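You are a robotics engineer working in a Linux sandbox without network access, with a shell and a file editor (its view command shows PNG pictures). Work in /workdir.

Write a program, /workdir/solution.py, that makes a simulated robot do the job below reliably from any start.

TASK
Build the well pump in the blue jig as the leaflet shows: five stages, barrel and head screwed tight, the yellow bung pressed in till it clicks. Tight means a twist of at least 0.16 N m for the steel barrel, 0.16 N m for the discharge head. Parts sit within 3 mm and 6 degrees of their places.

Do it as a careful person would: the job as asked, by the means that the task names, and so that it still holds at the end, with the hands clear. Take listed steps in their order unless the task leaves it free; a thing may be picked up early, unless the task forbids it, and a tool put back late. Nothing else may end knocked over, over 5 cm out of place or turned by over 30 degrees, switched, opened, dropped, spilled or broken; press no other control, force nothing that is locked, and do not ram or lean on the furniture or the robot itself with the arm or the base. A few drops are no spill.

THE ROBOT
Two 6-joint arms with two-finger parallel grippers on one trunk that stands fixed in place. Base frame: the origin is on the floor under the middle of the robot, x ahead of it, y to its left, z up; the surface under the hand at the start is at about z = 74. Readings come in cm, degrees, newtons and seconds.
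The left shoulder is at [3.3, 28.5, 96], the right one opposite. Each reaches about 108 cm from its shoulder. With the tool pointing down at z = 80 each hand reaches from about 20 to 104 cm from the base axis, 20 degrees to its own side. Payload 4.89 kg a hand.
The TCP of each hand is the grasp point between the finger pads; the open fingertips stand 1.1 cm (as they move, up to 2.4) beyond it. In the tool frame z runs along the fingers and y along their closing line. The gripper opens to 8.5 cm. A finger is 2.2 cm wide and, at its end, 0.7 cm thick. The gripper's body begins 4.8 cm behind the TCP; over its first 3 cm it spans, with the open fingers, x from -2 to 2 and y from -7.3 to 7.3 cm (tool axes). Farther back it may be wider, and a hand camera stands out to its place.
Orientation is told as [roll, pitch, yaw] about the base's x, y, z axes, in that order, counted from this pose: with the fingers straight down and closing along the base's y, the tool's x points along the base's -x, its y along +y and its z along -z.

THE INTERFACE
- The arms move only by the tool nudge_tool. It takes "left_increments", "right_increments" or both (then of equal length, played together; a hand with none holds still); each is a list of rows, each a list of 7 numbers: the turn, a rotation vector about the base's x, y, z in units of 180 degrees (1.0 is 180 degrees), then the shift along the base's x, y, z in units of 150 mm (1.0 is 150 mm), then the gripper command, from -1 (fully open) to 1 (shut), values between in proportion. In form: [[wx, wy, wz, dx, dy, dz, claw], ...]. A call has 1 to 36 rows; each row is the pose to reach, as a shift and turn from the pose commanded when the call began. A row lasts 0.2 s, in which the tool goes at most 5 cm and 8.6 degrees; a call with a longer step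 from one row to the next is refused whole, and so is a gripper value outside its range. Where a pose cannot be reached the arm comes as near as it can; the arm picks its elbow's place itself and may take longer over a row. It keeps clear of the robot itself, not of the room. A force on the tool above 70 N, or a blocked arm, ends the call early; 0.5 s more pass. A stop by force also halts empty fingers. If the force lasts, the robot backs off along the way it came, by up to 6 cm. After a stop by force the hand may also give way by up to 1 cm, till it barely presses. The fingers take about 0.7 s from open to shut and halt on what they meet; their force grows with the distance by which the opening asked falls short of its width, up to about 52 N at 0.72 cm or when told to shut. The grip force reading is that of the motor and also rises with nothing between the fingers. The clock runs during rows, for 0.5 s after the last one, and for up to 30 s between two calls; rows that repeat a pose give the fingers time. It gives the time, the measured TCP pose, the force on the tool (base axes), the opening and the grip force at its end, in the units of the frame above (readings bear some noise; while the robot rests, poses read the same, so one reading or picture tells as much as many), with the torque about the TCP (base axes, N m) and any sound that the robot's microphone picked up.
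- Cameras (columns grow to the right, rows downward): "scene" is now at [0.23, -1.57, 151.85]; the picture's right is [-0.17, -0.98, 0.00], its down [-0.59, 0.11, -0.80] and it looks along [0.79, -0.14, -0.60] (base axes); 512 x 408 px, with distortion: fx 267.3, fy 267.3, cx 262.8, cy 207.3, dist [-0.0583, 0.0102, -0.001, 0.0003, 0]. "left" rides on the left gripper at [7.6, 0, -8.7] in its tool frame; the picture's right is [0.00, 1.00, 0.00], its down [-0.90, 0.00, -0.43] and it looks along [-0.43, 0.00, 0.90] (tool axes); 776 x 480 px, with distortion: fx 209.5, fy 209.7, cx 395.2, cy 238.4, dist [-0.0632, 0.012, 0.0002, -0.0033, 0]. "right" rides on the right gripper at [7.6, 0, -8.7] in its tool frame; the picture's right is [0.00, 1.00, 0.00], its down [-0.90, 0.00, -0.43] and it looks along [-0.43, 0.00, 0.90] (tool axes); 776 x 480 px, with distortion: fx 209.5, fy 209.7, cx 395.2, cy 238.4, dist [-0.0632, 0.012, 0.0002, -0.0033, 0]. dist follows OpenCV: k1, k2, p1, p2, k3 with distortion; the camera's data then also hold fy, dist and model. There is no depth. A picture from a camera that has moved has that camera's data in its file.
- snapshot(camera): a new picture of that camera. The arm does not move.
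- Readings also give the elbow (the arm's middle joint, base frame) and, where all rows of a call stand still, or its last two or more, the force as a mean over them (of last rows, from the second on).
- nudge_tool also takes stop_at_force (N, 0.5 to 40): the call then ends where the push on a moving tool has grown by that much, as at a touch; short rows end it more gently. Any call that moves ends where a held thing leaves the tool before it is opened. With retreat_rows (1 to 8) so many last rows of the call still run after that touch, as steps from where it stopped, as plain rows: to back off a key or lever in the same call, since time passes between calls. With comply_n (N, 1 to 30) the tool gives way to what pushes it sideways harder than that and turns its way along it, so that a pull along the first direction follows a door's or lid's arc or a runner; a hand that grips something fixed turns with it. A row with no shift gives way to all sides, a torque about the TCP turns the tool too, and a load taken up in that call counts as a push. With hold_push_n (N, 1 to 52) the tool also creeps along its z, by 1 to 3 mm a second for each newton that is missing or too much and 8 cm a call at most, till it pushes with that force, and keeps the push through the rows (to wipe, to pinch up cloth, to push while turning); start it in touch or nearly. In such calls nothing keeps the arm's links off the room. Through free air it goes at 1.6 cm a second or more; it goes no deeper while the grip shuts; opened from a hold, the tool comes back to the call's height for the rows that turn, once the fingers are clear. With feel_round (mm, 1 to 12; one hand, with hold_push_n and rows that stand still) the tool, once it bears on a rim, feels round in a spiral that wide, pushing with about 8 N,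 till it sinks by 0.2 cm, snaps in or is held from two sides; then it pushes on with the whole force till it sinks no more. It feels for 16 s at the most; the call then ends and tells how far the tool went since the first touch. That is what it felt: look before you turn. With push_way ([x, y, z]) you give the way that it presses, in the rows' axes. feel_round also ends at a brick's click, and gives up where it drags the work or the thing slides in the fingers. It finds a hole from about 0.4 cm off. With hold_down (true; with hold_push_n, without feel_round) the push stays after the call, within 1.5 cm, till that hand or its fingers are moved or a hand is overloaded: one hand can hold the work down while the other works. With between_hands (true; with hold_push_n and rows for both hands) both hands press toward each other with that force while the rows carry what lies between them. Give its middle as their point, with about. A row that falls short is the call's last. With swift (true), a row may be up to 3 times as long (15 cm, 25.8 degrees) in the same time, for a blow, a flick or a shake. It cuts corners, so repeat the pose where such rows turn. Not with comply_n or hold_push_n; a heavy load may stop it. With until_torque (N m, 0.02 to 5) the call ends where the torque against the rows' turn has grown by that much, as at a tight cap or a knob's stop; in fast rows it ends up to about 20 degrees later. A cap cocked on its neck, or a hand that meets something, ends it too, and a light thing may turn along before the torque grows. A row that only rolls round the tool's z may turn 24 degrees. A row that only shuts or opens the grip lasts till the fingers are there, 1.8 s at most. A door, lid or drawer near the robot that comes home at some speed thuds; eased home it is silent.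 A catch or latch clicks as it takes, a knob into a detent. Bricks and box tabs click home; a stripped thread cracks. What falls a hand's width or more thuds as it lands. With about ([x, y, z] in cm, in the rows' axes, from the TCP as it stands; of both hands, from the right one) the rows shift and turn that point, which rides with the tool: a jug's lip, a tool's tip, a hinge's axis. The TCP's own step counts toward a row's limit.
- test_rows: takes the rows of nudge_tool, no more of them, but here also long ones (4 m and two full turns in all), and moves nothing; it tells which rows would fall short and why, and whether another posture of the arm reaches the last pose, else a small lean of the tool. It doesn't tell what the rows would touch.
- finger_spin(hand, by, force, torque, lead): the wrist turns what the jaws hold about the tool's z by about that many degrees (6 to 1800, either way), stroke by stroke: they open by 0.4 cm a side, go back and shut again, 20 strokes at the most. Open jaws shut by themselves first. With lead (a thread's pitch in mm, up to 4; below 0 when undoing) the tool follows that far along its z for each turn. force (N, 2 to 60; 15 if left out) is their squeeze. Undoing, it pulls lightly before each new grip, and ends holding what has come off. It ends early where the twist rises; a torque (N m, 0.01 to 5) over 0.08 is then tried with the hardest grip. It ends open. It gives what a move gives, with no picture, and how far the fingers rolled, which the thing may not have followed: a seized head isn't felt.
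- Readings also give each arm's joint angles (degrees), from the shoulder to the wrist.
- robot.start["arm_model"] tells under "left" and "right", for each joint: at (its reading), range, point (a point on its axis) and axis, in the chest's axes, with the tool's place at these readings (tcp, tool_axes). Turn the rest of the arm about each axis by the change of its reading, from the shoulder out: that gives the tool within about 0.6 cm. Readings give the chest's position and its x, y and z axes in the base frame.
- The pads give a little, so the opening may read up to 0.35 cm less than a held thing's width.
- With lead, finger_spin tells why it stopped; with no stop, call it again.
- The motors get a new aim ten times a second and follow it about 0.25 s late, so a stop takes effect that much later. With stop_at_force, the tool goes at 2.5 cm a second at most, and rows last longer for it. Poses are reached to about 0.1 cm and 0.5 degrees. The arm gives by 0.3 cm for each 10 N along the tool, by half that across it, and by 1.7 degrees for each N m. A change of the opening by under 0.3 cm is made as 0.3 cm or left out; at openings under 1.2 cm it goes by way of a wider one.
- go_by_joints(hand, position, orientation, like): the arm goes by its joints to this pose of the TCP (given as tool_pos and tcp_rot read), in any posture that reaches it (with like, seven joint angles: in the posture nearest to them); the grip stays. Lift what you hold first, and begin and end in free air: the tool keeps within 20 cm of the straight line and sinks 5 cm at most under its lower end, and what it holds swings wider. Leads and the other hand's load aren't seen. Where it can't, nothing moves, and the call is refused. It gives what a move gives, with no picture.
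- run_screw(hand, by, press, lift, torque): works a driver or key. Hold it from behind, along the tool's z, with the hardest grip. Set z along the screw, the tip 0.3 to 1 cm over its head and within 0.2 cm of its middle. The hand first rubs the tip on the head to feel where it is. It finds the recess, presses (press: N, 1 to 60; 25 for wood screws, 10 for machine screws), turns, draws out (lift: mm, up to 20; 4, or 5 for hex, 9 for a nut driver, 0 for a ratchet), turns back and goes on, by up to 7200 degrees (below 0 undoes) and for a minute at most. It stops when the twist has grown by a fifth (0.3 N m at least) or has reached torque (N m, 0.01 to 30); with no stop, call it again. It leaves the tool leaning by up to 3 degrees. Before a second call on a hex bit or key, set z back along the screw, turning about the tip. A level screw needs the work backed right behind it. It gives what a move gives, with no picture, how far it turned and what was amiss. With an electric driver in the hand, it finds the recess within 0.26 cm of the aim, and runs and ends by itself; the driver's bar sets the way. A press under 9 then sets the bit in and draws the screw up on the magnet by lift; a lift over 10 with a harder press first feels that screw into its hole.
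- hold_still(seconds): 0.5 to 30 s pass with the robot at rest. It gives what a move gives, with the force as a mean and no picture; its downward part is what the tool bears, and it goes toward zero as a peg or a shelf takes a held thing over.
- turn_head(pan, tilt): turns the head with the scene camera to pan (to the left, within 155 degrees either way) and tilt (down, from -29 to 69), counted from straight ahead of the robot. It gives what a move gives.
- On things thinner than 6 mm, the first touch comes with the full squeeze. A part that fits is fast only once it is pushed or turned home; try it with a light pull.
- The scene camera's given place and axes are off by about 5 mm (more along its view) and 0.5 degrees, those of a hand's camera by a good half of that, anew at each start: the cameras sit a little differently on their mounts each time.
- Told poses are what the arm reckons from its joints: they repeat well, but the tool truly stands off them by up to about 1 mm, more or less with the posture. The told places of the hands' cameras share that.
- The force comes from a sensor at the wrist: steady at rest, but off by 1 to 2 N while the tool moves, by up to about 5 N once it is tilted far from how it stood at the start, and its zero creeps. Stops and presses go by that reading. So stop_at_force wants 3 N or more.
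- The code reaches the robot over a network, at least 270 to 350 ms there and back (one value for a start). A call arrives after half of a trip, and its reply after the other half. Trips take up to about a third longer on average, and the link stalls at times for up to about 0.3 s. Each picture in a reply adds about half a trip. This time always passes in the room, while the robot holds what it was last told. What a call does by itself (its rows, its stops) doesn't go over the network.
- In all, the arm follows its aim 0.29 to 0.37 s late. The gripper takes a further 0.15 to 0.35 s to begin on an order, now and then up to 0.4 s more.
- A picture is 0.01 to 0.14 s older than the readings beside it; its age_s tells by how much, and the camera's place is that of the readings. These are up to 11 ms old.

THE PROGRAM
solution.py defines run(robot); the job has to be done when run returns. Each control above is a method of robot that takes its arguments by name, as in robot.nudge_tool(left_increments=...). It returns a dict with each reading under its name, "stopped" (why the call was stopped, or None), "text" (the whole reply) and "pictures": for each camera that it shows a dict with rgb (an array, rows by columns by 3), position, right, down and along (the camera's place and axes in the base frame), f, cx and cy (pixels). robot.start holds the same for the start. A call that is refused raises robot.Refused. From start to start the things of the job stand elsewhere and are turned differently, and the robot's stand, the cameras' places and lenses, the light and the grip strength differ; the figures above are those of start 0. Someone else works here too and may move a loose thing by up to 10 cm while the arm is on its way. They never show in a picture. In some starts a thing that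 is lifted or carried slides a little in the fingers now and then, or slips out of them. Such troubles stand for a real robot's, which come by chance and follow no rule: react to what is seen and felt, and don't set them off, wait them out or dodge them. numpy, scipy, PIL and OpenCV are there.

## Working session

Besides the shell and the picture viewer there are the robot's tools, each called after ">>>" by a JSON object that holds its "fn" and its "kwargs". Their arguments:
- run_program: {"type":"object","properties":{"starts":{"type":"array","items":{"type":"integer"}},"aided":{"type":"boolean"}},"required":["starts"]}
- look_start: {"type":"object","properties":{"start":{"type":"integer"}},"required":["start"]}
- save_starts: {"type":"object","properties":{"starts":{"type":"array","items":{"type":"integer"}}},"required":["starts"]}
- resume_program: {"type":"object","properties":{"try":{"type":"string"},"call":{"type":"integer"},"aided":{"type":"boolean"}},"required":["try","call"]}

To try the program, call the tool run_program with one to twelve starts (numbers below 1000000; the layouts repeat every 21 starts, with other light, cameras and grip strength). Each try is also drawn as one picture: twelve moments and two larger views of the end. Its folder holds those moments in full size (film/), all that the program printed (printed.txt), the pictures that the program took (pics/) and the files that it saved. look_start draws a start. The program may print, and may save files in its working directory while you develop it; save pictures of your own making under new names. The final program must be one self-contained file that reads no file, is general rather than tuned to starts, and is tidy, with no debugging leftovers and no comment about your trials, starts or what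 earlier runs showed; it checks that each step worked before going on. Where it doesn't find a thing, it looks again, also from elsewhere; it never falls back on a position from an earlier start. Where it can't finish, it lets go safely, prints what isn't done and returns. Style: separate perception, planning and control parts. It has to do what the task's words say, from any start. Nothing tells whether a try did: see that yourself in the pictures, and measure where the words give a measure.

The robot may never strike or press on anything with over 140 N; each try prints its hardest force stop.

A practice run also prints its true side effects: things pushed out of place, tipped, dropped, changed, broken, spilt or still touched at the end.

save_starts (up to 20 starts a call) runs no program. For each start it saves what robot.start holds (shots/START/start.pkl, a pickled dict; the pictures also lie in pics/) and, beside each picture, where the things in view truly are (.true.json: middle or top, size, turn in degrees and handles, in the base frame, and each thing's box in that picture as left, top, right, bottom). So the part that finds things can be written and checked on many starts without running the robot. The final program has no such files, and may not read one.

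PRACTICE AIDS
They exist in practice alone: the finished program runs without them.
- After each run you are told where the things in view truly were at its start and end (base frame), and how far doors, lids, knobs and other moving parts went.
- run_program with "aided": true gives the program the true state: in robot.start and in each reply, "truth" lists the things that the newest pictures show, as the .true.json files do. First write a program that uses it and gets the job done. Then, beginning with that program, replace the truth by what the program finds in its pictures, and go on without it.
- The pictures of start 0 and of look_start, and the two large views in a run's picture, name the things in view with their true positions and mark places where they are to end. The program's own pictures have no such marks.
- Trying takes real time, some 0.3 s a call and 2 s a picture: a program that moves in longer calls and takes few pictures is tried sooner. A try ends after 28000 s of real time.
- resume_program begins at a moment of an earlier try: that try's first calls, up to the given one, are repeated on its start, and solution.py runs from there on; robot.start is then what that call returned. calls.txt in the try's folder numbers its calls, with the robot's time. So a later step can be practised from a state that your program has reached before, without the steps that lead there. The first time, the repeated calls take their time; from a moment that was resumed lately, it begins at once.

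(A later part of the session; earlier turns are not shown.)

View /workdir/runs/014_start0/film.png

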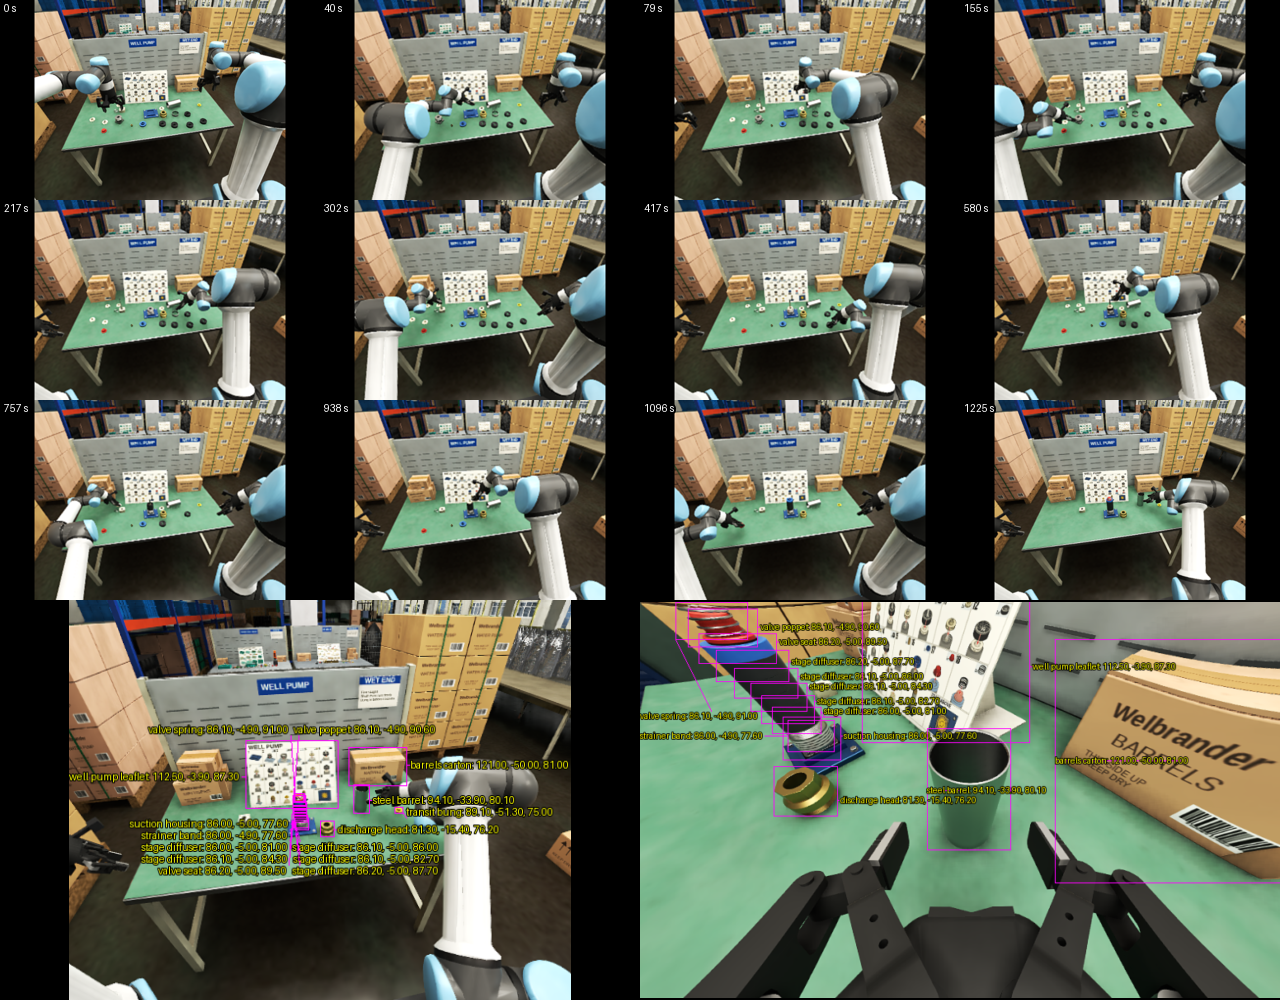

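```bash
cd /workdir && wc -l src/*.py && cat build.sh && cat solution.py && cat dev.py
```

```text
  131 src/a_base.py
  174 src/b_shapes.py
  156 src/c1_view.py
   97 src/c2_detect.py
  120 src/c3_fit.py
  110 src/c4_scene.py
   87 src/d_kin.py
  229 src/e_plan.py
   88 src/f_arm.py
  202 src/g_cell.py
   83 src/h_build.py
 1477 total
#!/bin/sh
# joins the parts into pump.py
cd /workdir; python3 - <<'P'
import glob
parts=[open(f).read().strip('\n') for f in sorted(glob.glob('src/*.py'))]
open('pump.py','w').write('\n\n\n'.join(parts)+'\n')
P
import sys; sys.path.insert(0,'/workdir')
from dev import *
import dev
def one(b,i):
    step=STEPS[i]; c=b.cell
    arm=c.fetch(step,b.key_for(step)); over=b.line_up(arm,step); left=b.lower(arm,step,over); msg='%d %s %s left %.2f'%(i,step.kind.name[-4:],arm.hand[0],left)
    if left>.2:
        save(b,'blocked%d'%i); left=b.feel_in(arm,step); msg+=' felt %.2f'%left
    if step.kind in (SHAFT,IMPELLER): b.hexagon=arm.part.yaw
    if left>1.5: raise SystemExit(msg)
    part=arm.part; p=b.leave(arm,step)
    log('RESULT',msg,'part',part.pos,'%.0f'%part.yaw,'seen',p and (p.pos,round(p.tilt,1)),truth(step.kind.name,part.pos))
    if left>.1 or 'felt' in msg: print(msg)
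def run(robot):
    R=hook(robot); b=Builder(R); c=b.cell; c.look_round(); save(b,'round'); print([k.name for k in LOOSE_KINDS if b.scene.missing(k)])
    for i in range(17):
        R.step=i
        for attempt in range(3):
            try: one(b,i); break
            except Dropped as e:
                print(i,e); save(b,'drop%d'%i); arm=[a for a in c.arms.values() if a.load][0]; c.let_go(arm); arm.look(); print(truth(STEPS[i].kind.name))
        save(b,'s%d'%i)
    R.step=17; c.bring_out(BARREL); save(b,'upended'); a=c.arms['right']; a.look(); print(truth('barrel'),b.scene.of_kind(BARREL)[0].pose.pos)
"""development hooks: logs, saved views, resumable state"""
import sys,pickle,time,inspect,os,traceback
sys.path.insert(0,'/workdir')
import pump,kinds_pickle
from pump import *
np.set_printoptions(precision=2,suppress=True,linewidth=200)
LOG=open('log.txt','w')
def log(*a): print(*a,file=LOG,flush=True)
class Counted:
    def __init__(s,robot,n=0): s.r=robot; s.n=n; s.start=robot.start; s.Refused=robot.Refused; s.truth=None; s.last=None
    def __getattr__(s,k):
        f=getattr(s.r,k)
        def g(**kw):
            s.n+=1; r=f(**kw); s.last=r
            if r.get('truth'): s.truth=r['truth']
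            known=('time','left_','right_','chest','head pan')
            extra=[l for l in r['text'].split('\n') if l.strip() and not l.startswith(known) and 'changed by as much' not in l and k!='snapshot' and len(l)<400]
            if extra: log('   #',s.n,' | '.join(extra)[:420])
            return r
        return g
R=None
def where():
    return '/'.join(f.function for f in inspect.stack(0)[2:6][::-1] if f.function not in ('run','follow','<module>','<listcomp>','_run_code','_run_module_as_main'))
def hook(robot,n=0):
    global R; R=Counted(robot,n)
    play,look=Arm.play,Arm.look
    def play2(a,poses,**o):
        r='EXC'; w=where()
        try: r=play(a,poses,**o); return r
        finally:
            m=a.measured; part=(m@a.load.in_tool).pos if a.load else m.pos
            log('%d t%.0f %s %s n%d'%(R.n,a.reply['time'],a.hand[0],w,len(poses)),'part' if a.load else 'tcp',part,'az %.0f'%azimuth_of(m.axis),'off',m.pos-poses[-1].pos,'F',a.force.round(1),'T',a.torque,'gap',a.gap,a.reply[a.hand+'_grasp_force'],('STOP '+r[11:18]) if r else '')
    def look2(a):
        v=look(a); d=dict(vars(v)); d['rgb']=cv2.imencode('.png',v.rgb.astype(np.uint8))[1]; d.pop('clear'); d.update(tag=where(),hand=a.hand,load=a.load,truth=R.truth,n=R.n,step=getattr(R,'__dict__').get('step'))
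        pickle.dump(d,open('v%04d.pkl'%R.n,'wb')); log(R.n,'LOOK',a.hand[0],d['tag'],'F',a.force.round(1),'T',a.torque,'gap',a.gap); return v
    Arm.play,Arm.look=play2,look2
    return R
def save(obj,name):
    arms=obj.cell.arms.values(); keep=[a.reply for a in arms]
    for a in arms: a.robot=None; a.reply={k:v for k,v in a.reply.items() if k!='pictures'}
    pickle.dump((R.n,obj),open('state_%s.pkl'%name,'wb')); log('STATE',name,R.n)
    for a,k in zip(arms,keep): a.robot=R; a.reply=k
def truth(word,near=None):
    ts=[t for t in R.truth or [] if word in t['name']]
    if near is not None: ts=sorted(ts,key=lambda t:np.linalg.norm(np.array(t['centre'])-near))[:1]
    return [(t['centre'],t['yaw'],t['tilt'],t['foot_top_z'][0]) for t in ts]
def load(robot,run,name):
    n,obj=pickle.load(open('/workdir/runs/%s/state_%s.pkl'%(run,name),'rb')); hook(robot,n)
    for a in obj.cell.arms.values(): a.robot=R
    return obj
```

```bash
cd /workdir && cat src/a_base.py src/b_shapes.py src/f_arm.py
```

```text
"""Builds the well pump in the blue jig.

Units are cm, degrees and newtons; places are in the robot's base frame.
The file has five parts: geometry, the parts' shapes, perception, planning and control.
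"""
import copy
import itertools
import math
from dataclasses import dataclass, field
from functools import lru_cache

import cv2
import numpy as np
from scipy import ndimage
from scipy.spatial import ConvexHull, cKDTree
from scipy.spatial.transform import Rotation

# ======================================================================================
# Geometry
# ======================================================================================

UP = np.array([0.0, 0.0, 1.0])
LEVEL = np.array([1.0, 1.0, 0.0])
TOOL_DOWN = np.diag([-1.0, 1.0, -1.0])


class Trouble(Exception):
    """A step that could not be done."""


class Dropped(Trouble):
    """A part has left the fingers."""


def unit(v):
    return v / np.linalg.norm(v, axis=-1, keepdims=True)


def wrap(angle, period=360.0):
    return (angle + period / 2) % period - period / 2


def heading(azimuth):
    a = np.radians(azimuth)
    return np.stack([np.cos(a), np.sin(a), np.zeros_like(a)], -1)


def azimuth_of(v):
    return math.degrees(math.atan2(v[1], v[0]))


def cross(a, b):
    return np.array([a[1] * b[2] - a[2] * b[1], a[2] * b[0] - a[0] * b[2], a[0] * b[1] - a[1] * b[0]])


def turn(axis, angle):
    """The matrix of a turn about an axis."""
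    return cv2.Rodrigues(unit(np.asarray(axis, float)) * math.radians(angle))[0]


def turn_vector(rot):
    return Rotation.from_matrix(rot).as_rotvec(degrees=True)


def from_turn_vector(vector):
    return cv2.Rodrigues(np.radians(np.asarray(vector, float)))[0]


def angle_about(a, b, axis):
    return math.degrees(math.atan2(cross(a, b) @ axis, a @ b - (a @ axis) * (b @ axis)))


def leaning(azimuth, lean):
    """Tool axes: fingers down, leaning so that they point toward the azimuth, camera on top."""
    return turn(UP, azimuth) @ turn([0, 1, 0], -lean) @ turn(UP, 180) @ TOOL_DOWN


@dataclass(frozen=True)
class Pose:
    """A place and three axes (the columns of rot)."""
    pos: np.ndarray
    rot: np.ndarray = field(default_factory=lambda: np.eye(3))

    def __matmul__(self, other):
        return Pose(self.apply(other.pos), self.rot @ other.rot)

    def apply(self, points):
        return np.asarray(points) @ self.rot.T + self.pos

    def inverse(self):
        return Pose(-self.rot.T @ self.pos, self.rot.T)

    def shifted(self, shift):
        return Pose(self.pos + shift, self.rot)

    def turned(self, rot, about):
        return Pose(about + rot @ (self.pos - about), rot @ self.rot)

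    def spun(self, angle):
        """The pose turned about its own z."""
        return Pose(self.pos, self.rot @ turn(UP, angle))

    @property
    def axis(self):
        return self.rot[:, 2]

    @property
    def yaw(self):
        return azimuth_of(self.rot[:, 0])

    @property
    def tilt(self):
        return math.degrees(math.acos(np.clip(self.axis[2], -1, 1)))


def line(start, goal, step=3.0, swing=7.0):
    """Evenly spaced poses from the start, which is left out, to the goal."""
    shift, spin = goal.pos - start.pos, turn_vector(goal.rot @ start.rot.T)
    count = max(1, math.ceil(max(np.linalg.norm(shift) / step, np.linalg.norm(spin) / swing)))
    return [Pose(start.pos + shift * k / count, from_turn_vector(spin * k / count) @ start.rot)
            for k in range(1, count + 1)]


def upright(place, yaw=0.0):
    return Pose(np.asarray(place, float), turn(UP, yaw))


def on_side(middle, azimuth, length):
    """The pose of a round thing that lies with its top toward the azimuth; its x points down."""
    axis = heading(azimuth)
    return Pose(middle - axis * length / 2, np.column_stack([-UP, cross(axis, -UP), axis]))
# ======================================================================================
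# Shapes of the gripper and of the work
# ======================================================================================

BENCH = 74.0
PAD_HALF_WIDTH = 1.1


def tip_length(gap):
    """How far the fingertips stand beyond the TCP at this opening."""
    return float(np.interp(gap, [0, 1.5, 3.3, 4.4, 5.5, 6.0, 7.0, 8.5], [2.36, 2.38, 2.27, 2.14, 1.95, 1.84, 1.54, 1.03]))


def slab(half_width, section):
    """Corners of a solid that has this (y, z) section and reaches half_width to either side in x."""
    return np.array([[side * half_width, y, z] for side in (-1, 1) for y, z in section])


def gripper_solids(gap):
    """Convex solids, by their corners in tool axes, that cover the fingers and the palm."""
    pad, tip = gap / 2, tip_length(gap)
    solids = [slab(2.0, [(-2.4, -4.8), (2.4, -4.8), (4.2, -7.5), (4.2, -9.0), (-4.2, -9.0), (-4.2, -7.5)])]
    for mirror in ([1, 1, 1], [1, -1, 1]):
        solids.append(slab(PAD_HALF_WIDTH, [(pad, tip), (pad + 0.75, tip), (pad + 1.4, tip - 3.9), (pad, tip - 3.9)]) * mirror)
        solids.append(slab(1.95, [(pad + 0.2, tip - 3.9), (pad + 2.9, tip - 3.9), (7.3, -9.0), (0.5, -8.0)]) * mirror)
    return solids


def pads(gap):
    return gripper_solids(gap)[1::2]


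def block(low, high):
    return np.array([[x, y, z] for x in (low[0], high[0]) for y in (low[1], high[1]) for z in (low[2], high[2])])


WRIST_SOLIDS = [np.vstack([block((6.6, -1.5, -11.8), (10.0, 1.5, -8.4)), block((3.0, -1.5, -14.0), (5.0, 1.5, -11.5))]),
                block((-5.5, -3.0, -13.0), (0.0, 3.0, -9.0)),
                np.vstack([heading(np.arange(0, 360, 45.0)) * 4.3 + UP * z for z in (-10.3, -17.0)])]


def rectangle(half_x, half_y, height):
    return np.array([[half_x, half_y, height], [-half_x, half_y, height],
                     [-half_x, -half_y, height], [half_x, -half_y, height]])


def cylinder_points(radius, height):
    ring = heading(np.linspace(0, 360, int(8 + 8 * radius), endpoint=False)) * radius
    walls = [ring + UP * z for z in np.linspace(0, height, int(height / 1.2) + 2)]
    return np.vstack(walls + [ring[::2] / 2 + UP * height])


RED, GREEN, BLUE = np.eye(3)
JIG_PLATE, JIG_FLOOR, JIG_POCKET, JIG_WALL = (5.13, 6.15), 0.8, 2.93, 1.0
POCKET_FLOOR, POCKET_DEPTH = BENCH + 1.0, 1.0
FOOT_HALF, FOOT_HEIGHT = 2.83, 1.0
HEAD_HALF = 2.25


@dataclass(frozen=True, eq=False)
class Kind:
    """A round part, standing upright; heights count from its foot.

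    cues: rings (colour class, radius, height, least share) by which it is found.
    edges: circles (radius, height, colour mix that falls outward, side) by which it is measured;
    a side of "far" or "near" keeps only the arc that is on the silhouette.
    The pads' lowest corners take it at grip_height, grip_inset behind its axis.
    flats: the angle between the faces that the pads lie on, or zero where they take a round wall.
    """
    name: str
    count: int
    radius: float
    height: float
    cues: tuple
    edges: tuple
    grip_width: float = 0.0
    grip_height: float = 0.0
    grip_inset: float = 0.45
    flats: float = 0.0


HOUSING = Kind("suction housing", 1, 3.9, 5.2,
               (("grey", 1.9, 5.2, 0.8), ("thing", 2.5, 5.0, 0.8), ("thing", 2.4, 1.0, 0.8), ("bench", 5.0, 2.0, 0.5)),
               ((2.76, 5.0, RED, ""), (1.11, 5.2, -RED, "")), 5.5, 2.2, 0.6)
BAND = Kind("strainer band", 1, 3.0, 2.0,
            (("thing", 2.9, 2.0, 0.55), ("bench", 1.7, 1.2, 0.7), ("bench", 3.9, 1.2, 0.6)),
            ((3.0, 2.0, RED, ""), (2.77, 2.0, -RED, "")), 6.0, 0.25, 0.5)
IMPELLER = Kind("impeller", 5, 2.2, 1.6,
                (("pale", 1.7, 0.85, 0.85), ("bench", 3.0, 0.6, 0.6), ("shade", 0.2, 1.6, 0.4)),
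                ((2.21, 0.85, RED, ""), (1.18, 0.85, -RED, ""), (0.8, 1.6, RED, "")), 4.4, 0.12, 0.22)
DIFFUSER = Kind("diffuser", 5, 2.75, 1.95,
                (("black", 2.3, 1.8, 0.8), ("black", 1.5, 1.7, 0.8), ("bench", 3.7, 1.0, 0.6)),
                ((2.75, 1.7, RED - GREEN, "far"), (2.75, 0.0, RED - GREEN, "near"), (0.9, 1.25, 2 * GREEN - RED, "")),
                5.5, 0.2, 0.4)
BUSH = Kind("bronze bush", 1, 0.75, 1.4,
            (("warm", 0.58, 1.4, 0.7), ("shade", 0.1, 1.4, 0.4), ("bench", 1.6, 0.8, 0.75)),
            ((0.69, 1.4, RED, ""), (0.45, 1.4, -RED, "")), 1.5, 0.3, 0.35)
SEAT = Kind("valve seat", 1, 2.75, 2.0,
            (("blue", 2.2, 1.2, 0.85), ("bench", 3.6, 0.7, 0.6)),
            ((2.74, 1.2, BLUE - RED, "far"), (2.72, 1.2, BLUE, "near"), (1.67, 1.2, -BLUE, ""), (0.77, 2.0, -BLUE, "")),
            5.5, 0.15, 0.35)
POPPET = Kind("valve poppet", 1, 2.0, 1.9,
              (("red", 1.6, 0.5, 0.85), ("red", 0.6, 1.9, 0.85), ("bench", 2.9, 0.6, 0.6)),
              ((2.0, 0.4, RED - GREEN, "far"), (2.0, 0.0, RED - GREEN, "near"), (1.25, 1.9, RED, "")), 2.7, 0.65, 0.4)
SPRING = Kind("valve spring", 1, 1.65, 1.7,
              (("thing", 1.57, 0.9, 0.45), ("bench", 0.6, 0.9, 0.7), ("bench", 2.6, 0.9, 0.7)),
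              ((1.65, 1.65, RED, "far"), (1.65, 0.1, RED, "near"), (1.48, 1.65, -RED, "near"), (1.48, 0.1, -RED, "far")),
              3.3, 0.15, 0.35)
HEAD = Kind("discharge head", 1, 3.0, 4.3,
            (("warm", 1.8, 4.3, 0.8), ("brass", 2.7, 2.2, 0.5), ("shade", 0.8, 4.3, 0.7), ("bench", 4.2, 2.0, 0.5)),
            ((1.38, 4.3, -RED, ""), (3.0, 2.15, RED - GREEN, "far")), 4.5, 2.75, 0.55, 45.0)
BUNG = Kind("yellow bung", 1, 1.85, 2.0,
            (("brass", 1.4, 0.8, 0.85), ("brass", 0.4, 2.0, 0.85), ("bench", 2.7, 0.8, 0.6)),
            ((1.84, 0.76, RED - BLUE, "far"), (1.84, 0.76, RED, "near"), (0.97, 2.0, RED, "")), 2.0, 0.9, 0.35)
STAND = Kind("shaft stand", 1, 3.3, 3.0,
             (("pale", 1.7, 3.0, 0.7), ("pale", 2.2, 3.0, 0.7), ("bench", 4.3, 2.0, 0.5)), ())
SHAFT = Kind("pump shaft", 1, 1.0, 14.0, (), ((0.32, 14.0, RED, ""),), 1.0, 7.5, 0.6)
JIG = Kind("jig", 1, 8.0, 1.8,
           (("blue", 4.7, 0.8, 0.85), ("blue", 2.0, 0.8, 0.85), ("bench", 8.6, 0.5, 0.45)), ())
BARREL = Kind("steel barrel", 1, 3.0, 12.2, (), ((3.0, 12.2, RED, ""), (2.8, 12.2, -RED, "")), 6.0, 8.7, 0.55)
LOOSE_KINDS = (SEAT, POPPET, BUNG, DIFFUSER, IMPELLER, HEAD, HOUSING, STAND, BARREL, BAND, SPRING, BUSH)
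REVERSIBLE = (BARREL, BAND, BUSH, SPRING)
SHAFT_IN_STAND = 0.4


@dataclass(eq=False)
class Thing:
    """A thing on the bench; the pose is that of its foot, with z along its axis."""
    kind: Kind
    pose: Pose
    score: float = 1.0

    @property
    def middle(self):
        return self.pose.apply(UP * self.kind.height / 2)

    @property
    def lying(self):
        return abs(self.pose.axis[2]) < 0.5

    def surface(self):
        return self.pose.apply(cylinder_points(self.kind.radius, self.kind.height))

    def solid(self):
        ring = heading(np.arange(0, 360, 30.0)) * self.kind.radius * 1.03
        return self.pose.apply(np.vstack([ring, ring + UP * self.kind.height]))

    def distance(self, other):
        """The level distance between the two things' axes."""
        mine, theirs = (t.pose.apply(UP * np.linspace(0.1, 0.9, 9)[:, None] * t.kind.height) for t in (self, other))
        return np.linalg.norm((mine[:, None] - theirs)[..., :2], axis=-1).min()


@dataclass(frozen=True)
class Step:
    """A picture of the leaflet.

    seat: the height of the part's foot over the pocket's floor when it is home.
    guide: the part of the pump by which it is aimed. push: the hardest push that it may need.
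    key: the angle after which its square or hexagon fits again.
    """
    kind: Kind
    seat: float
    guide: Kind
    push: float = 8.0
    key: float = 0.0


STAGE = 1.7
STEPS = (Step(HOUSING, 0.0, JIG, 12.0, 90.0), Step(BAND, 1.6, HOUSING), Step(SHAFT, 1.2, HOUSING),
         *(step for k in range(5) for step in (Step(IMPELLER, 5.2 + STAGE * k, SHAFT, 34.0, 60.0),
                                               Step(DIFFUSER, 5.0 + STAGE * k, IMPELLER, 12.0))),
         Step(BUSH, 13.6, SHAFT, 25.0), Step(SEAT, 13.5, SHAFT, 25.0), Step(POPPET, 14.7, SEAT, 20.0),
         Step(SPRING, 15.2, POPPET), Step(BARREL, 3.7, SEAT), Step(HEAD, 14.7, BARREL), Step(BUNG, 18.5, HEAD, 40.0))
# ======================================================================================
# Control
# ======================================================================================


class Arm:
    """One arm with its hand and camera. Rows count from the commanded pose, of which it keeps book as `aim`."""
    MAX_ROWS = 36
    FULL_GAP = 8.5

    def __init__(self, robot, hand):
        self.robot, self.hand = robot, hand
        self.reply = robot.start
        self.kin = Kinematics(robot.start, hand)
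        self.aim = self.measured
        self.claw = -1.0
        self.mount = np.zeros(6)
        self.load = None

    @property
    def measured(self):
        rot = Rotation.from_euler("xyz", self.reply[self.hand + "_tcp_rot"], degrees=True).as_matrix()
        return Pose(np.array(self.reply[self.hand + "_tool_pos"], float), rot @ TOOL_DOWN)

    @property
    def part(self):
        """The pose of what the hand holds."""
        return self.measured @ self.load.in_tool

    @property
    def gap(self):
        return self.reply[self.hand + "_finger_gap"]

    @property
    def force(self):
        return np.array(self.reply[self.hand + "_wrist_force"], float)

    @property
    def torque(self):
        return np.array(self.reply[self.hand + "_torque"], float)

    def _take(self, reply):
        self.reply = reply
        if self.load and ("left the tool" in (reply.get("stopped") or "") or self.gap < self.load.kind.grip_width - 0.6):
            self.aim = self.measured
            raise Dropped(f"the {self.load.kind.name} slipped out of the fingers")

    def play(self, poses, **options):
        """Runs the poses as rows. Returns why the motion stopped, or None."""
        for first in range(0, len(poses), self.MAX_ROWS):
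            batch = poses[first:first + self.MAX_ROWS]
            rows = [[*map(float, turn_vector(p.rot @ self.aim.rot.T) / 180),
                     *map(float, (p.pos - self.aim.pos) / 15), self.claw] for p in batch]
            self._take(self.robot.nudge_tool(**{self.hand + "_increments": rows}, **options))
            stopped = self.reply["stopped"]
            self.aim = self.measured if stopped or "hold_push_n" in options else batch[-1]
            if stopped:
                return stopped
        return None

    def move(self, goal, step=2.0, swing=6.0):
        """A straight move through free air."""
        self.follow(line(self.aim, goal, step, swing))

    def follow(self, poses):
        stopped = self.play(poses)
        if stopped:
            raise Trouble(f"the {self.hand} arm was {stopped}")

    def feel(self, goal, step=0.15, force=4.0):
        """A slow straight move that ends at a touch. Returns whether it touched."""
        return bool(self.play(line(self.aim, goal, step, 2.0), stop_at_force=force))

    def rest(self, seconds=0.5):
        self._take(self.robot.hold_still(seconds=seconds))
        self.aim = self.measured

    def open_on_the_way(self, gap):
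        self.claw = float(np.clip(1 - 2 * gap / self.FULL_GAP, -1, 1))

    def set_gap(self, gap):
        self.open_on_the_way(gap)
        self.play([self.aim])

    def look(self):
        self.rest()
        picture = self.robot.snapshot(camera=self.hand)["pictures"][self.hand]
        return View(picture, self.measured, self.gap, self.mount)
```

```bash
cd /workdir && cat src/g_cell.py src/h_build.py
```

```text
class Workcell:
    """Both arms at the bench: looking round, going about and taking things up."""
    PARK = (52.0, 50.0, 104.0)
    SURVEY = (((72, 44, 97), 180, 0), ((72, 16, 97), 180, 0), ((84, 16, 97), 180, -18), ((86, 44, 97), 180, -18),
              ((78, 44, 99), 100, 10), ((94, 46, 97), 20, 38), ((93, 14, 97), 35, 38))
    JIG_VIEWS = (((-4, 0, 98), 35, 30), ((-1, 0, 88), 55, 45), ((-1, 0, 84), 35, 35), ((-1, 0, 84), 85, 35),
                 ((-4, 3, 97), 85, 30), ((-9, 8, 92), 120, 15), ((-9, 4, 88), 180, -15))

    def __init__(self, robot):
        self.arms = {hand: Arm(robot, hand) for hand in ("left", "right")}
        self.kins = {hand: arm.kin for hand, arm in self.arms.items()}
        self.jig_seen = {}
        self.scene = None

    @staticmethod
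    def mirrored(arm, place, inward, lean, origin=np.zeros(3)):
        """A pose that is given for the left arm, on this arm's side."""
        return Pose(origin + np.array(place, float) * [1, -arm.kin.inward, 1], leaning(arm.kin.inward * inward, lean))

    def look_round(self):
        """Finds the jig, calibrates both cameras on it and takes stock of the bench."""
        views = {hand: [] for hand in self.arms}
        for arm in self.arms.values():
            self.swing(arm, self.mirrored(arm, self.PARK, 180, 0))
        for hand, arm in self.arms.items():
            for spot in self.SURVEY:
                self.swing(arm, arm.kin.raised(self.mirrored(arm, *spot), 0.0))
                if spot[2] != 10:
                    views[hand].append(arm.look())
            jig = self.find_jig(sum(views.values(), []))
            close = []
            for spot in self.JIG_VIEWS:
                self.swing(arm, arm.kin.raised(self.mirrored(arm, *spot, jig.pos * [1, 1, 0]), 0.0))
                close.append(arm.look())
            arm.mount, self.jig_seen[hand] = calibrate(close, jig)
            for view in views[hand]:
                view.set_mount(arm.mount)
            self.swing(arm, arm.kin.raised(arm.aim, 100.0))
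            self.swing(arm, self.mirrored(arm, self.PARK, 180, 0))
        self.scene = Scene(sum(views.values(), []), self.jig_seen["left"])

    @staticmethod
    def find_jig(views):
        found = BenchMap(views, Scene.LOW, Scene.HIGH).candidates(JIG)
        if not found:
            raise Trouble("the jig was not found")
        return found[0].pose

    @staticmethod
    def swing(arm, goal):
        arm.follow(arm.kin.swing(arm.aim, goal))

    def travel(self, arm, goal):
        """Goes to the goal by a way that is clear of all that is known, with the other arm parked."""
        for other in self.arms.values():
            if other is not arm:
                self.park(other)
        self.go(arm, goal)

    def go(self, arm, goal):
        for leg in Clearance(arm.kin, self.scene.obstacles(), arm.gap, arm.load).route(arm.aim, goal):
            arm.follow(leg)

    def park(self, arm):
        goal = self.mirrored(arm, (55.0, 48.0, 98.0), 50, 35)
        if np.linalg.norm(arm.aim.pos - goal.pos) > 8.0:
            self.go(arm, goal)

    def survey_again(self):
        """Looks over the whole bench for what is missing."""
        views = []
        for arm in self.arms.values():
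            for spot in self.SURVEY:
                self.travel(arm, arm.kin.raised(self.mirrored(arm, *spot), self.scene.pump_top() + 7))
                views.append(arm.look())
        self.scene.take_stock(BenchMap(views, Scene.LOW, Scene.HIGH))

    def sight(self, arm, thing):
        """Looks at a thing on the bench. Returns the view, or None if the thing is no longer there."""
        view = arm.look()
        self.scene.update(view, thing)
        return view if thing in self.scene.things else None

    def take(self, kind, choose):
        """Takes up a thing of this kind by the grasp that choose(kinematics, things) gives. Returns the arm."""
        for _ in range(6):
            if not self.scene.of_kind(kind):
                self.survey_again()
            grasp = choose(self.kins, self.scene.of_kind(kind))
            if grasp is None:
                return None
            arm, thing = self.arms[grasp.hand], grasp.thing
            arm.open_on_the_way(opening_for(kind))
            views = []
            for pose in viewing_poses(arm.kin, self.scene, grasp):
                self.travel(arm, pose)
                views.append(self.sight(arm, thing))
                if views[-1] is None:
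                    break
            else:
                thing.pose = thing.pose if thing.lying else keyed(kind, views, thing.pose)
                grasp = choose({arm.hand: arm.kin}, [thing])
                if grasp and self.grip(arm, grasp):
                    return arm
        raise Trouble(f"the {kind.name} could not be taken up")

    def grip(self, arm, grasp):
        """Comes down on a thing, shuts the fingers and lifts it. Returns whether that worked."""
        thing, kind = grasp.thing, grasp.thing.kind
        self.travel(arm, grasp.tool.shifted(UP * grasp.approach))
        if self.sight(arm, thing) is None:
            return False
        above = grasp.tool.shifted(UP * grasp.approach)
        arm.move(above)
        held = not arm.feel(grasp.tool, 0.4, 6.0) or arm.aim.pos[2] < grasp.tool.pos[2] + 0.2
        if held:
            held = self.shut_on_flats(arm, thing) if kind is SHAFT else self.shut(arm, kind)
        if not held:
            arm.set_gap(opening_for(kind))
            arm.move(above)
            return False
        arm.rest()
        arm.load = grasp.load if thing.lying else Load(kind, arm.measured.inverse() @ thing.pose)
        self.scene.things.remove(thing)
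        self.scene.held.append(kind)
        arm.move(arm.aim.shifted(UP * (4.0 if kind is SHAFT else 2.5)), 0.7)
        if not thing.lying:
            self.check_hold(arm, with_key=kind is not HOUSING)
        return True

    @staticmethod
    def check_hold(arm, with_key=False):
        """Looks at how the load sits in the fingers. Returns the view, in which the load hides what is behind it."""
        view, kind = arm.look(), arm.load.kind
        pose = measure(kind, [view], arm.part, [0.5, 0.5, 0, 0, 0, 0], 0.4)
        if pose is not None:
            arm.load = Load(kind, view.tool.inverse() @ (keyed(kind, [view], pose) if with_key else pose))
        return view.past([Thing(kind, arm.part).solid()])

    @staticmethod
    def shut(arm, kind):
        arm.set_gap(0.0)
        return -0.5 < arm.gap - kind.grip_width < 0.25

    @staticmethod
    def shut_on_flats(arm, shaft):
        """Shuts the fingers on the shaft from one side after another, till the opening shows them on its flats."""
        straight = arm.aim
        for twist in (0.0, 20.0, -20.0, 10.0):
            if twist:
                arm.set_gap(opening_for(SHAFT))
                arm.move(straight.turned(turn(UP, twist), shaft.pose.pos))
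            arm.set_gap(0.0)
            if -0.2 < arm.gap - SHAFT.grip_width < 0.03:
                shaft.pose = upright(shaft.pose.pos, azimuth_of(arm.aim.axis))
                return True
        return False

    def let_go(self, arm):
        kind, arm.load = arm.load.kind, None
        self.scene.held.remove(kind)
        arm.set_gap(opening_for(kind))

    def stand_down(self, arm):
        """Stands what the hand holds upright on a free spot of the bench."""
        kind = arm.load.kind
        pose = place_to_stand(arm.kin, self.scene, arm.load, arm.part.pos)
        if pose is None:
            raise Trouble(f"no room to put the {kind.name} down")
        goal = arm.load.tool_for(pose)
        self.travel(arm, goal.shifted(UP * 3.0))
        arm.move(goal.shifted(UP * 1.2))
        arm.feel(goal.shifted(-UP * 1.5), 0.15, 5.0)
        thing = Thing(kind, upright(arm.part.pos * LEVEL + UP * BENCH, pose.yaw))
        self.let_go(arm)
        self.scene.things.append(thing)
        arm.move(arm.aim.shifted(-arm.aim.axis * 6.0), 1.0)

    def bring_out(self, kind):
        """Takes a thing that lies on its side or stands where it is awkward, and stands it in the open."""
        def choose(kins, things):
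            for grasp in possible_grasps(kins, self.scene, things, False)[:12]:
                if place_to_stand(kins[grasp.hand], self.scene, grasp.load, grasp.thing.middle):
                    return grasp
            return None

        arm = self.take(kind, choose)
        if arm is None:
            raise Trouble(f"no way to take the {kind.name}")
        self.stand_down(arm)

    def fetch(self, step, key):
        """Takes up the step's part such that it can go into the pump. Returns the arm that holds it."""
        def choose(kins, things):
            return grasp_for_fitting(kins, self.scene, [t for t in things if not t.lying], step, key)

        for _ in range(3):
            arm = self.take(step.kind, choose)
            if arm:
                return arm
            self.bring_out(step.kind)
        raise Trouble(f"no way to take the {step.kind.name}")
class Builder:
    """Goes through the leaflet's steps."""
    BESIDE = 10.0

    def __init__(self, robot):
        self.cell = Workcell(robot)
        self.hexagon = 0.0

    @property
    def scene(self):
        return self.cell.scene

    def key_for(self, step):
        return self.hexagon if step.kind is IMPELLER else self.scene.jig.pose.yaw

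    def place_of(self, arm, kind):
        """Where the topmost part of this kind stands in the pump, as this arm reckons."""
        height = max(thing.pose.pos[2] for thing in self.scene.pump if thing.kind is kind)
        return upright(self.cell.jig_seen[arm.hand].pos * LEVEL + UP * height)

    def line_up(self, arm, step):
        """Carries the load low to the pump's side, raises it and sets it over the pump. Returns its pose there."""
        cell, kind = self.cell, step.kind
        yaws = fitting_yaws(arm.kin, self.scene, arm.load, step, self.key_for(step))
        if not yaws:
            raise Trouble(f"no way to bring the {kind.name} into the pump")
        axis, top = cell.jig_seen[arm.hand].pos * LEVEL, self.scene.pump_top()
        over, back = upright(axis + UP * (top + 1.0), yaws[0][1]), -heading(yaws[0][1] + arm.load.way)
        beside = arm.load.tool_for(over.shifted(back * self.BESIDE))
        cell.travel(arm, staging_pose(arm.kin, self.scene, arm.load, beside))
        cell.travel(arm, beside)
        views = [cell.check_hold(arm, with_key=kind in (IMPELLER, HEAD))]
        if step.guide is not JIG:
            arm.move(arm.load.tool_for(over.shifted(back * (kind.radius + min(step.guide.radius, 2.8) + 0.3))))
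            views.append(cell.check_hold(arm))
            guide = measure(step.guide, views, self.place_of(arm, step.guide), [0.4, 0.4, 0.15, 0, 0, 0], 0.6)
            if guide is None:
                raise Trouble(f"the {step.guide.name} is not seen in the pump")
            axis = guide.pos * LEVEL
        for _ in range(3):
            over = upright(axis + UP * (top + 0.5), over.yaw)
            arm.move(arm.load.tool_for(over), 1.0)
            view = cell.check_hold(arm)
            if step.guide is SHAFT:
                guide = measure(SHAFT, [view], guide, [0.2, 0.2, 0, 0, 0, 0], 0.15) or guide
                axis = guide.pos * LEVEL
            if np.linalg.norm(arm.part.pos * LEVEL - axis) < 0.05:
                break
        return upright(axis + UP * (top + 0.5), over.yaw)

    def lower(self, arm, step, over):
        """Brings the load down from over the pump and pushes it home. Returns how far it stays above its seat."""
        seat = POCKET_FLOOR + step.seat
        slant = np.zeros(3)
        if step.kind is IMPELLER:
            slant = (over.pos - self.cell.jig_seen[arm.hand].pos) * LEVEL / (SHAFT.height - 2.0)

        def tool_at(height):
            return arm.load.tool_for(over.shifted((UP + slant) * (height - over.pos[2])))

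        for height, pace in ((over.pos[2] - 1.7, 0.12), (seat + 1.1, 0.3), (seat - 0.5, 0.12)):
            if arm.part.pos[2] > height + 0.2 and arm.feel(tool_at(max(height, seat - 0.5)), pace):
                break
        left = arm.part.pos[2] - seat
        shift = (UP + slant * left / (left + 3.0)) * (left + 0.3 + 0.065 * step.push)
        arm.feel(arm.aim.shifted(-shift), 0.3 if left > 1.0 else 0.12, step.push)
        return arm.part.pos[2] - seat

    def feel_in(self, arm, step):
        arm.play([arm.aim] * 3, hold_push_n=max(step.push, 10.0), push_way=[0, 0, -1], feel_round=3)
        arm.rest()
        return arm.part.pos[2] - POCKET_FLOOR - step.seat

    def leave(self, arm, step):
        """Lets go and looks at the part from above and from the side. Returns its pose, or None if it is not seen."""
        pose, back = arm.part, -heading(azimuth_of(arm.aim.axis))
        self.cell.let_go(arm)
        self.scene.pump.append(Thing(step.kind, upright(self.scene.jig.pose.pos * LEVEL + UP * (POCKET_FLOOR + step.seat))))
        arm.move(arm.aim.shifted(UP * (step.kind.height - step.kind.grip_height + 0.6 if step.kind.height < 10 else 1.0)), 1.0)
        views = [arm.look()]
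        arm.move(arm.aim.shifted(back * 8.0), 1.5)
        views.append(arm.look())
        return measure(step.kind, views, pose, [0.3, 0.3, 0.6, 4, 4, 0], 0.5)
```

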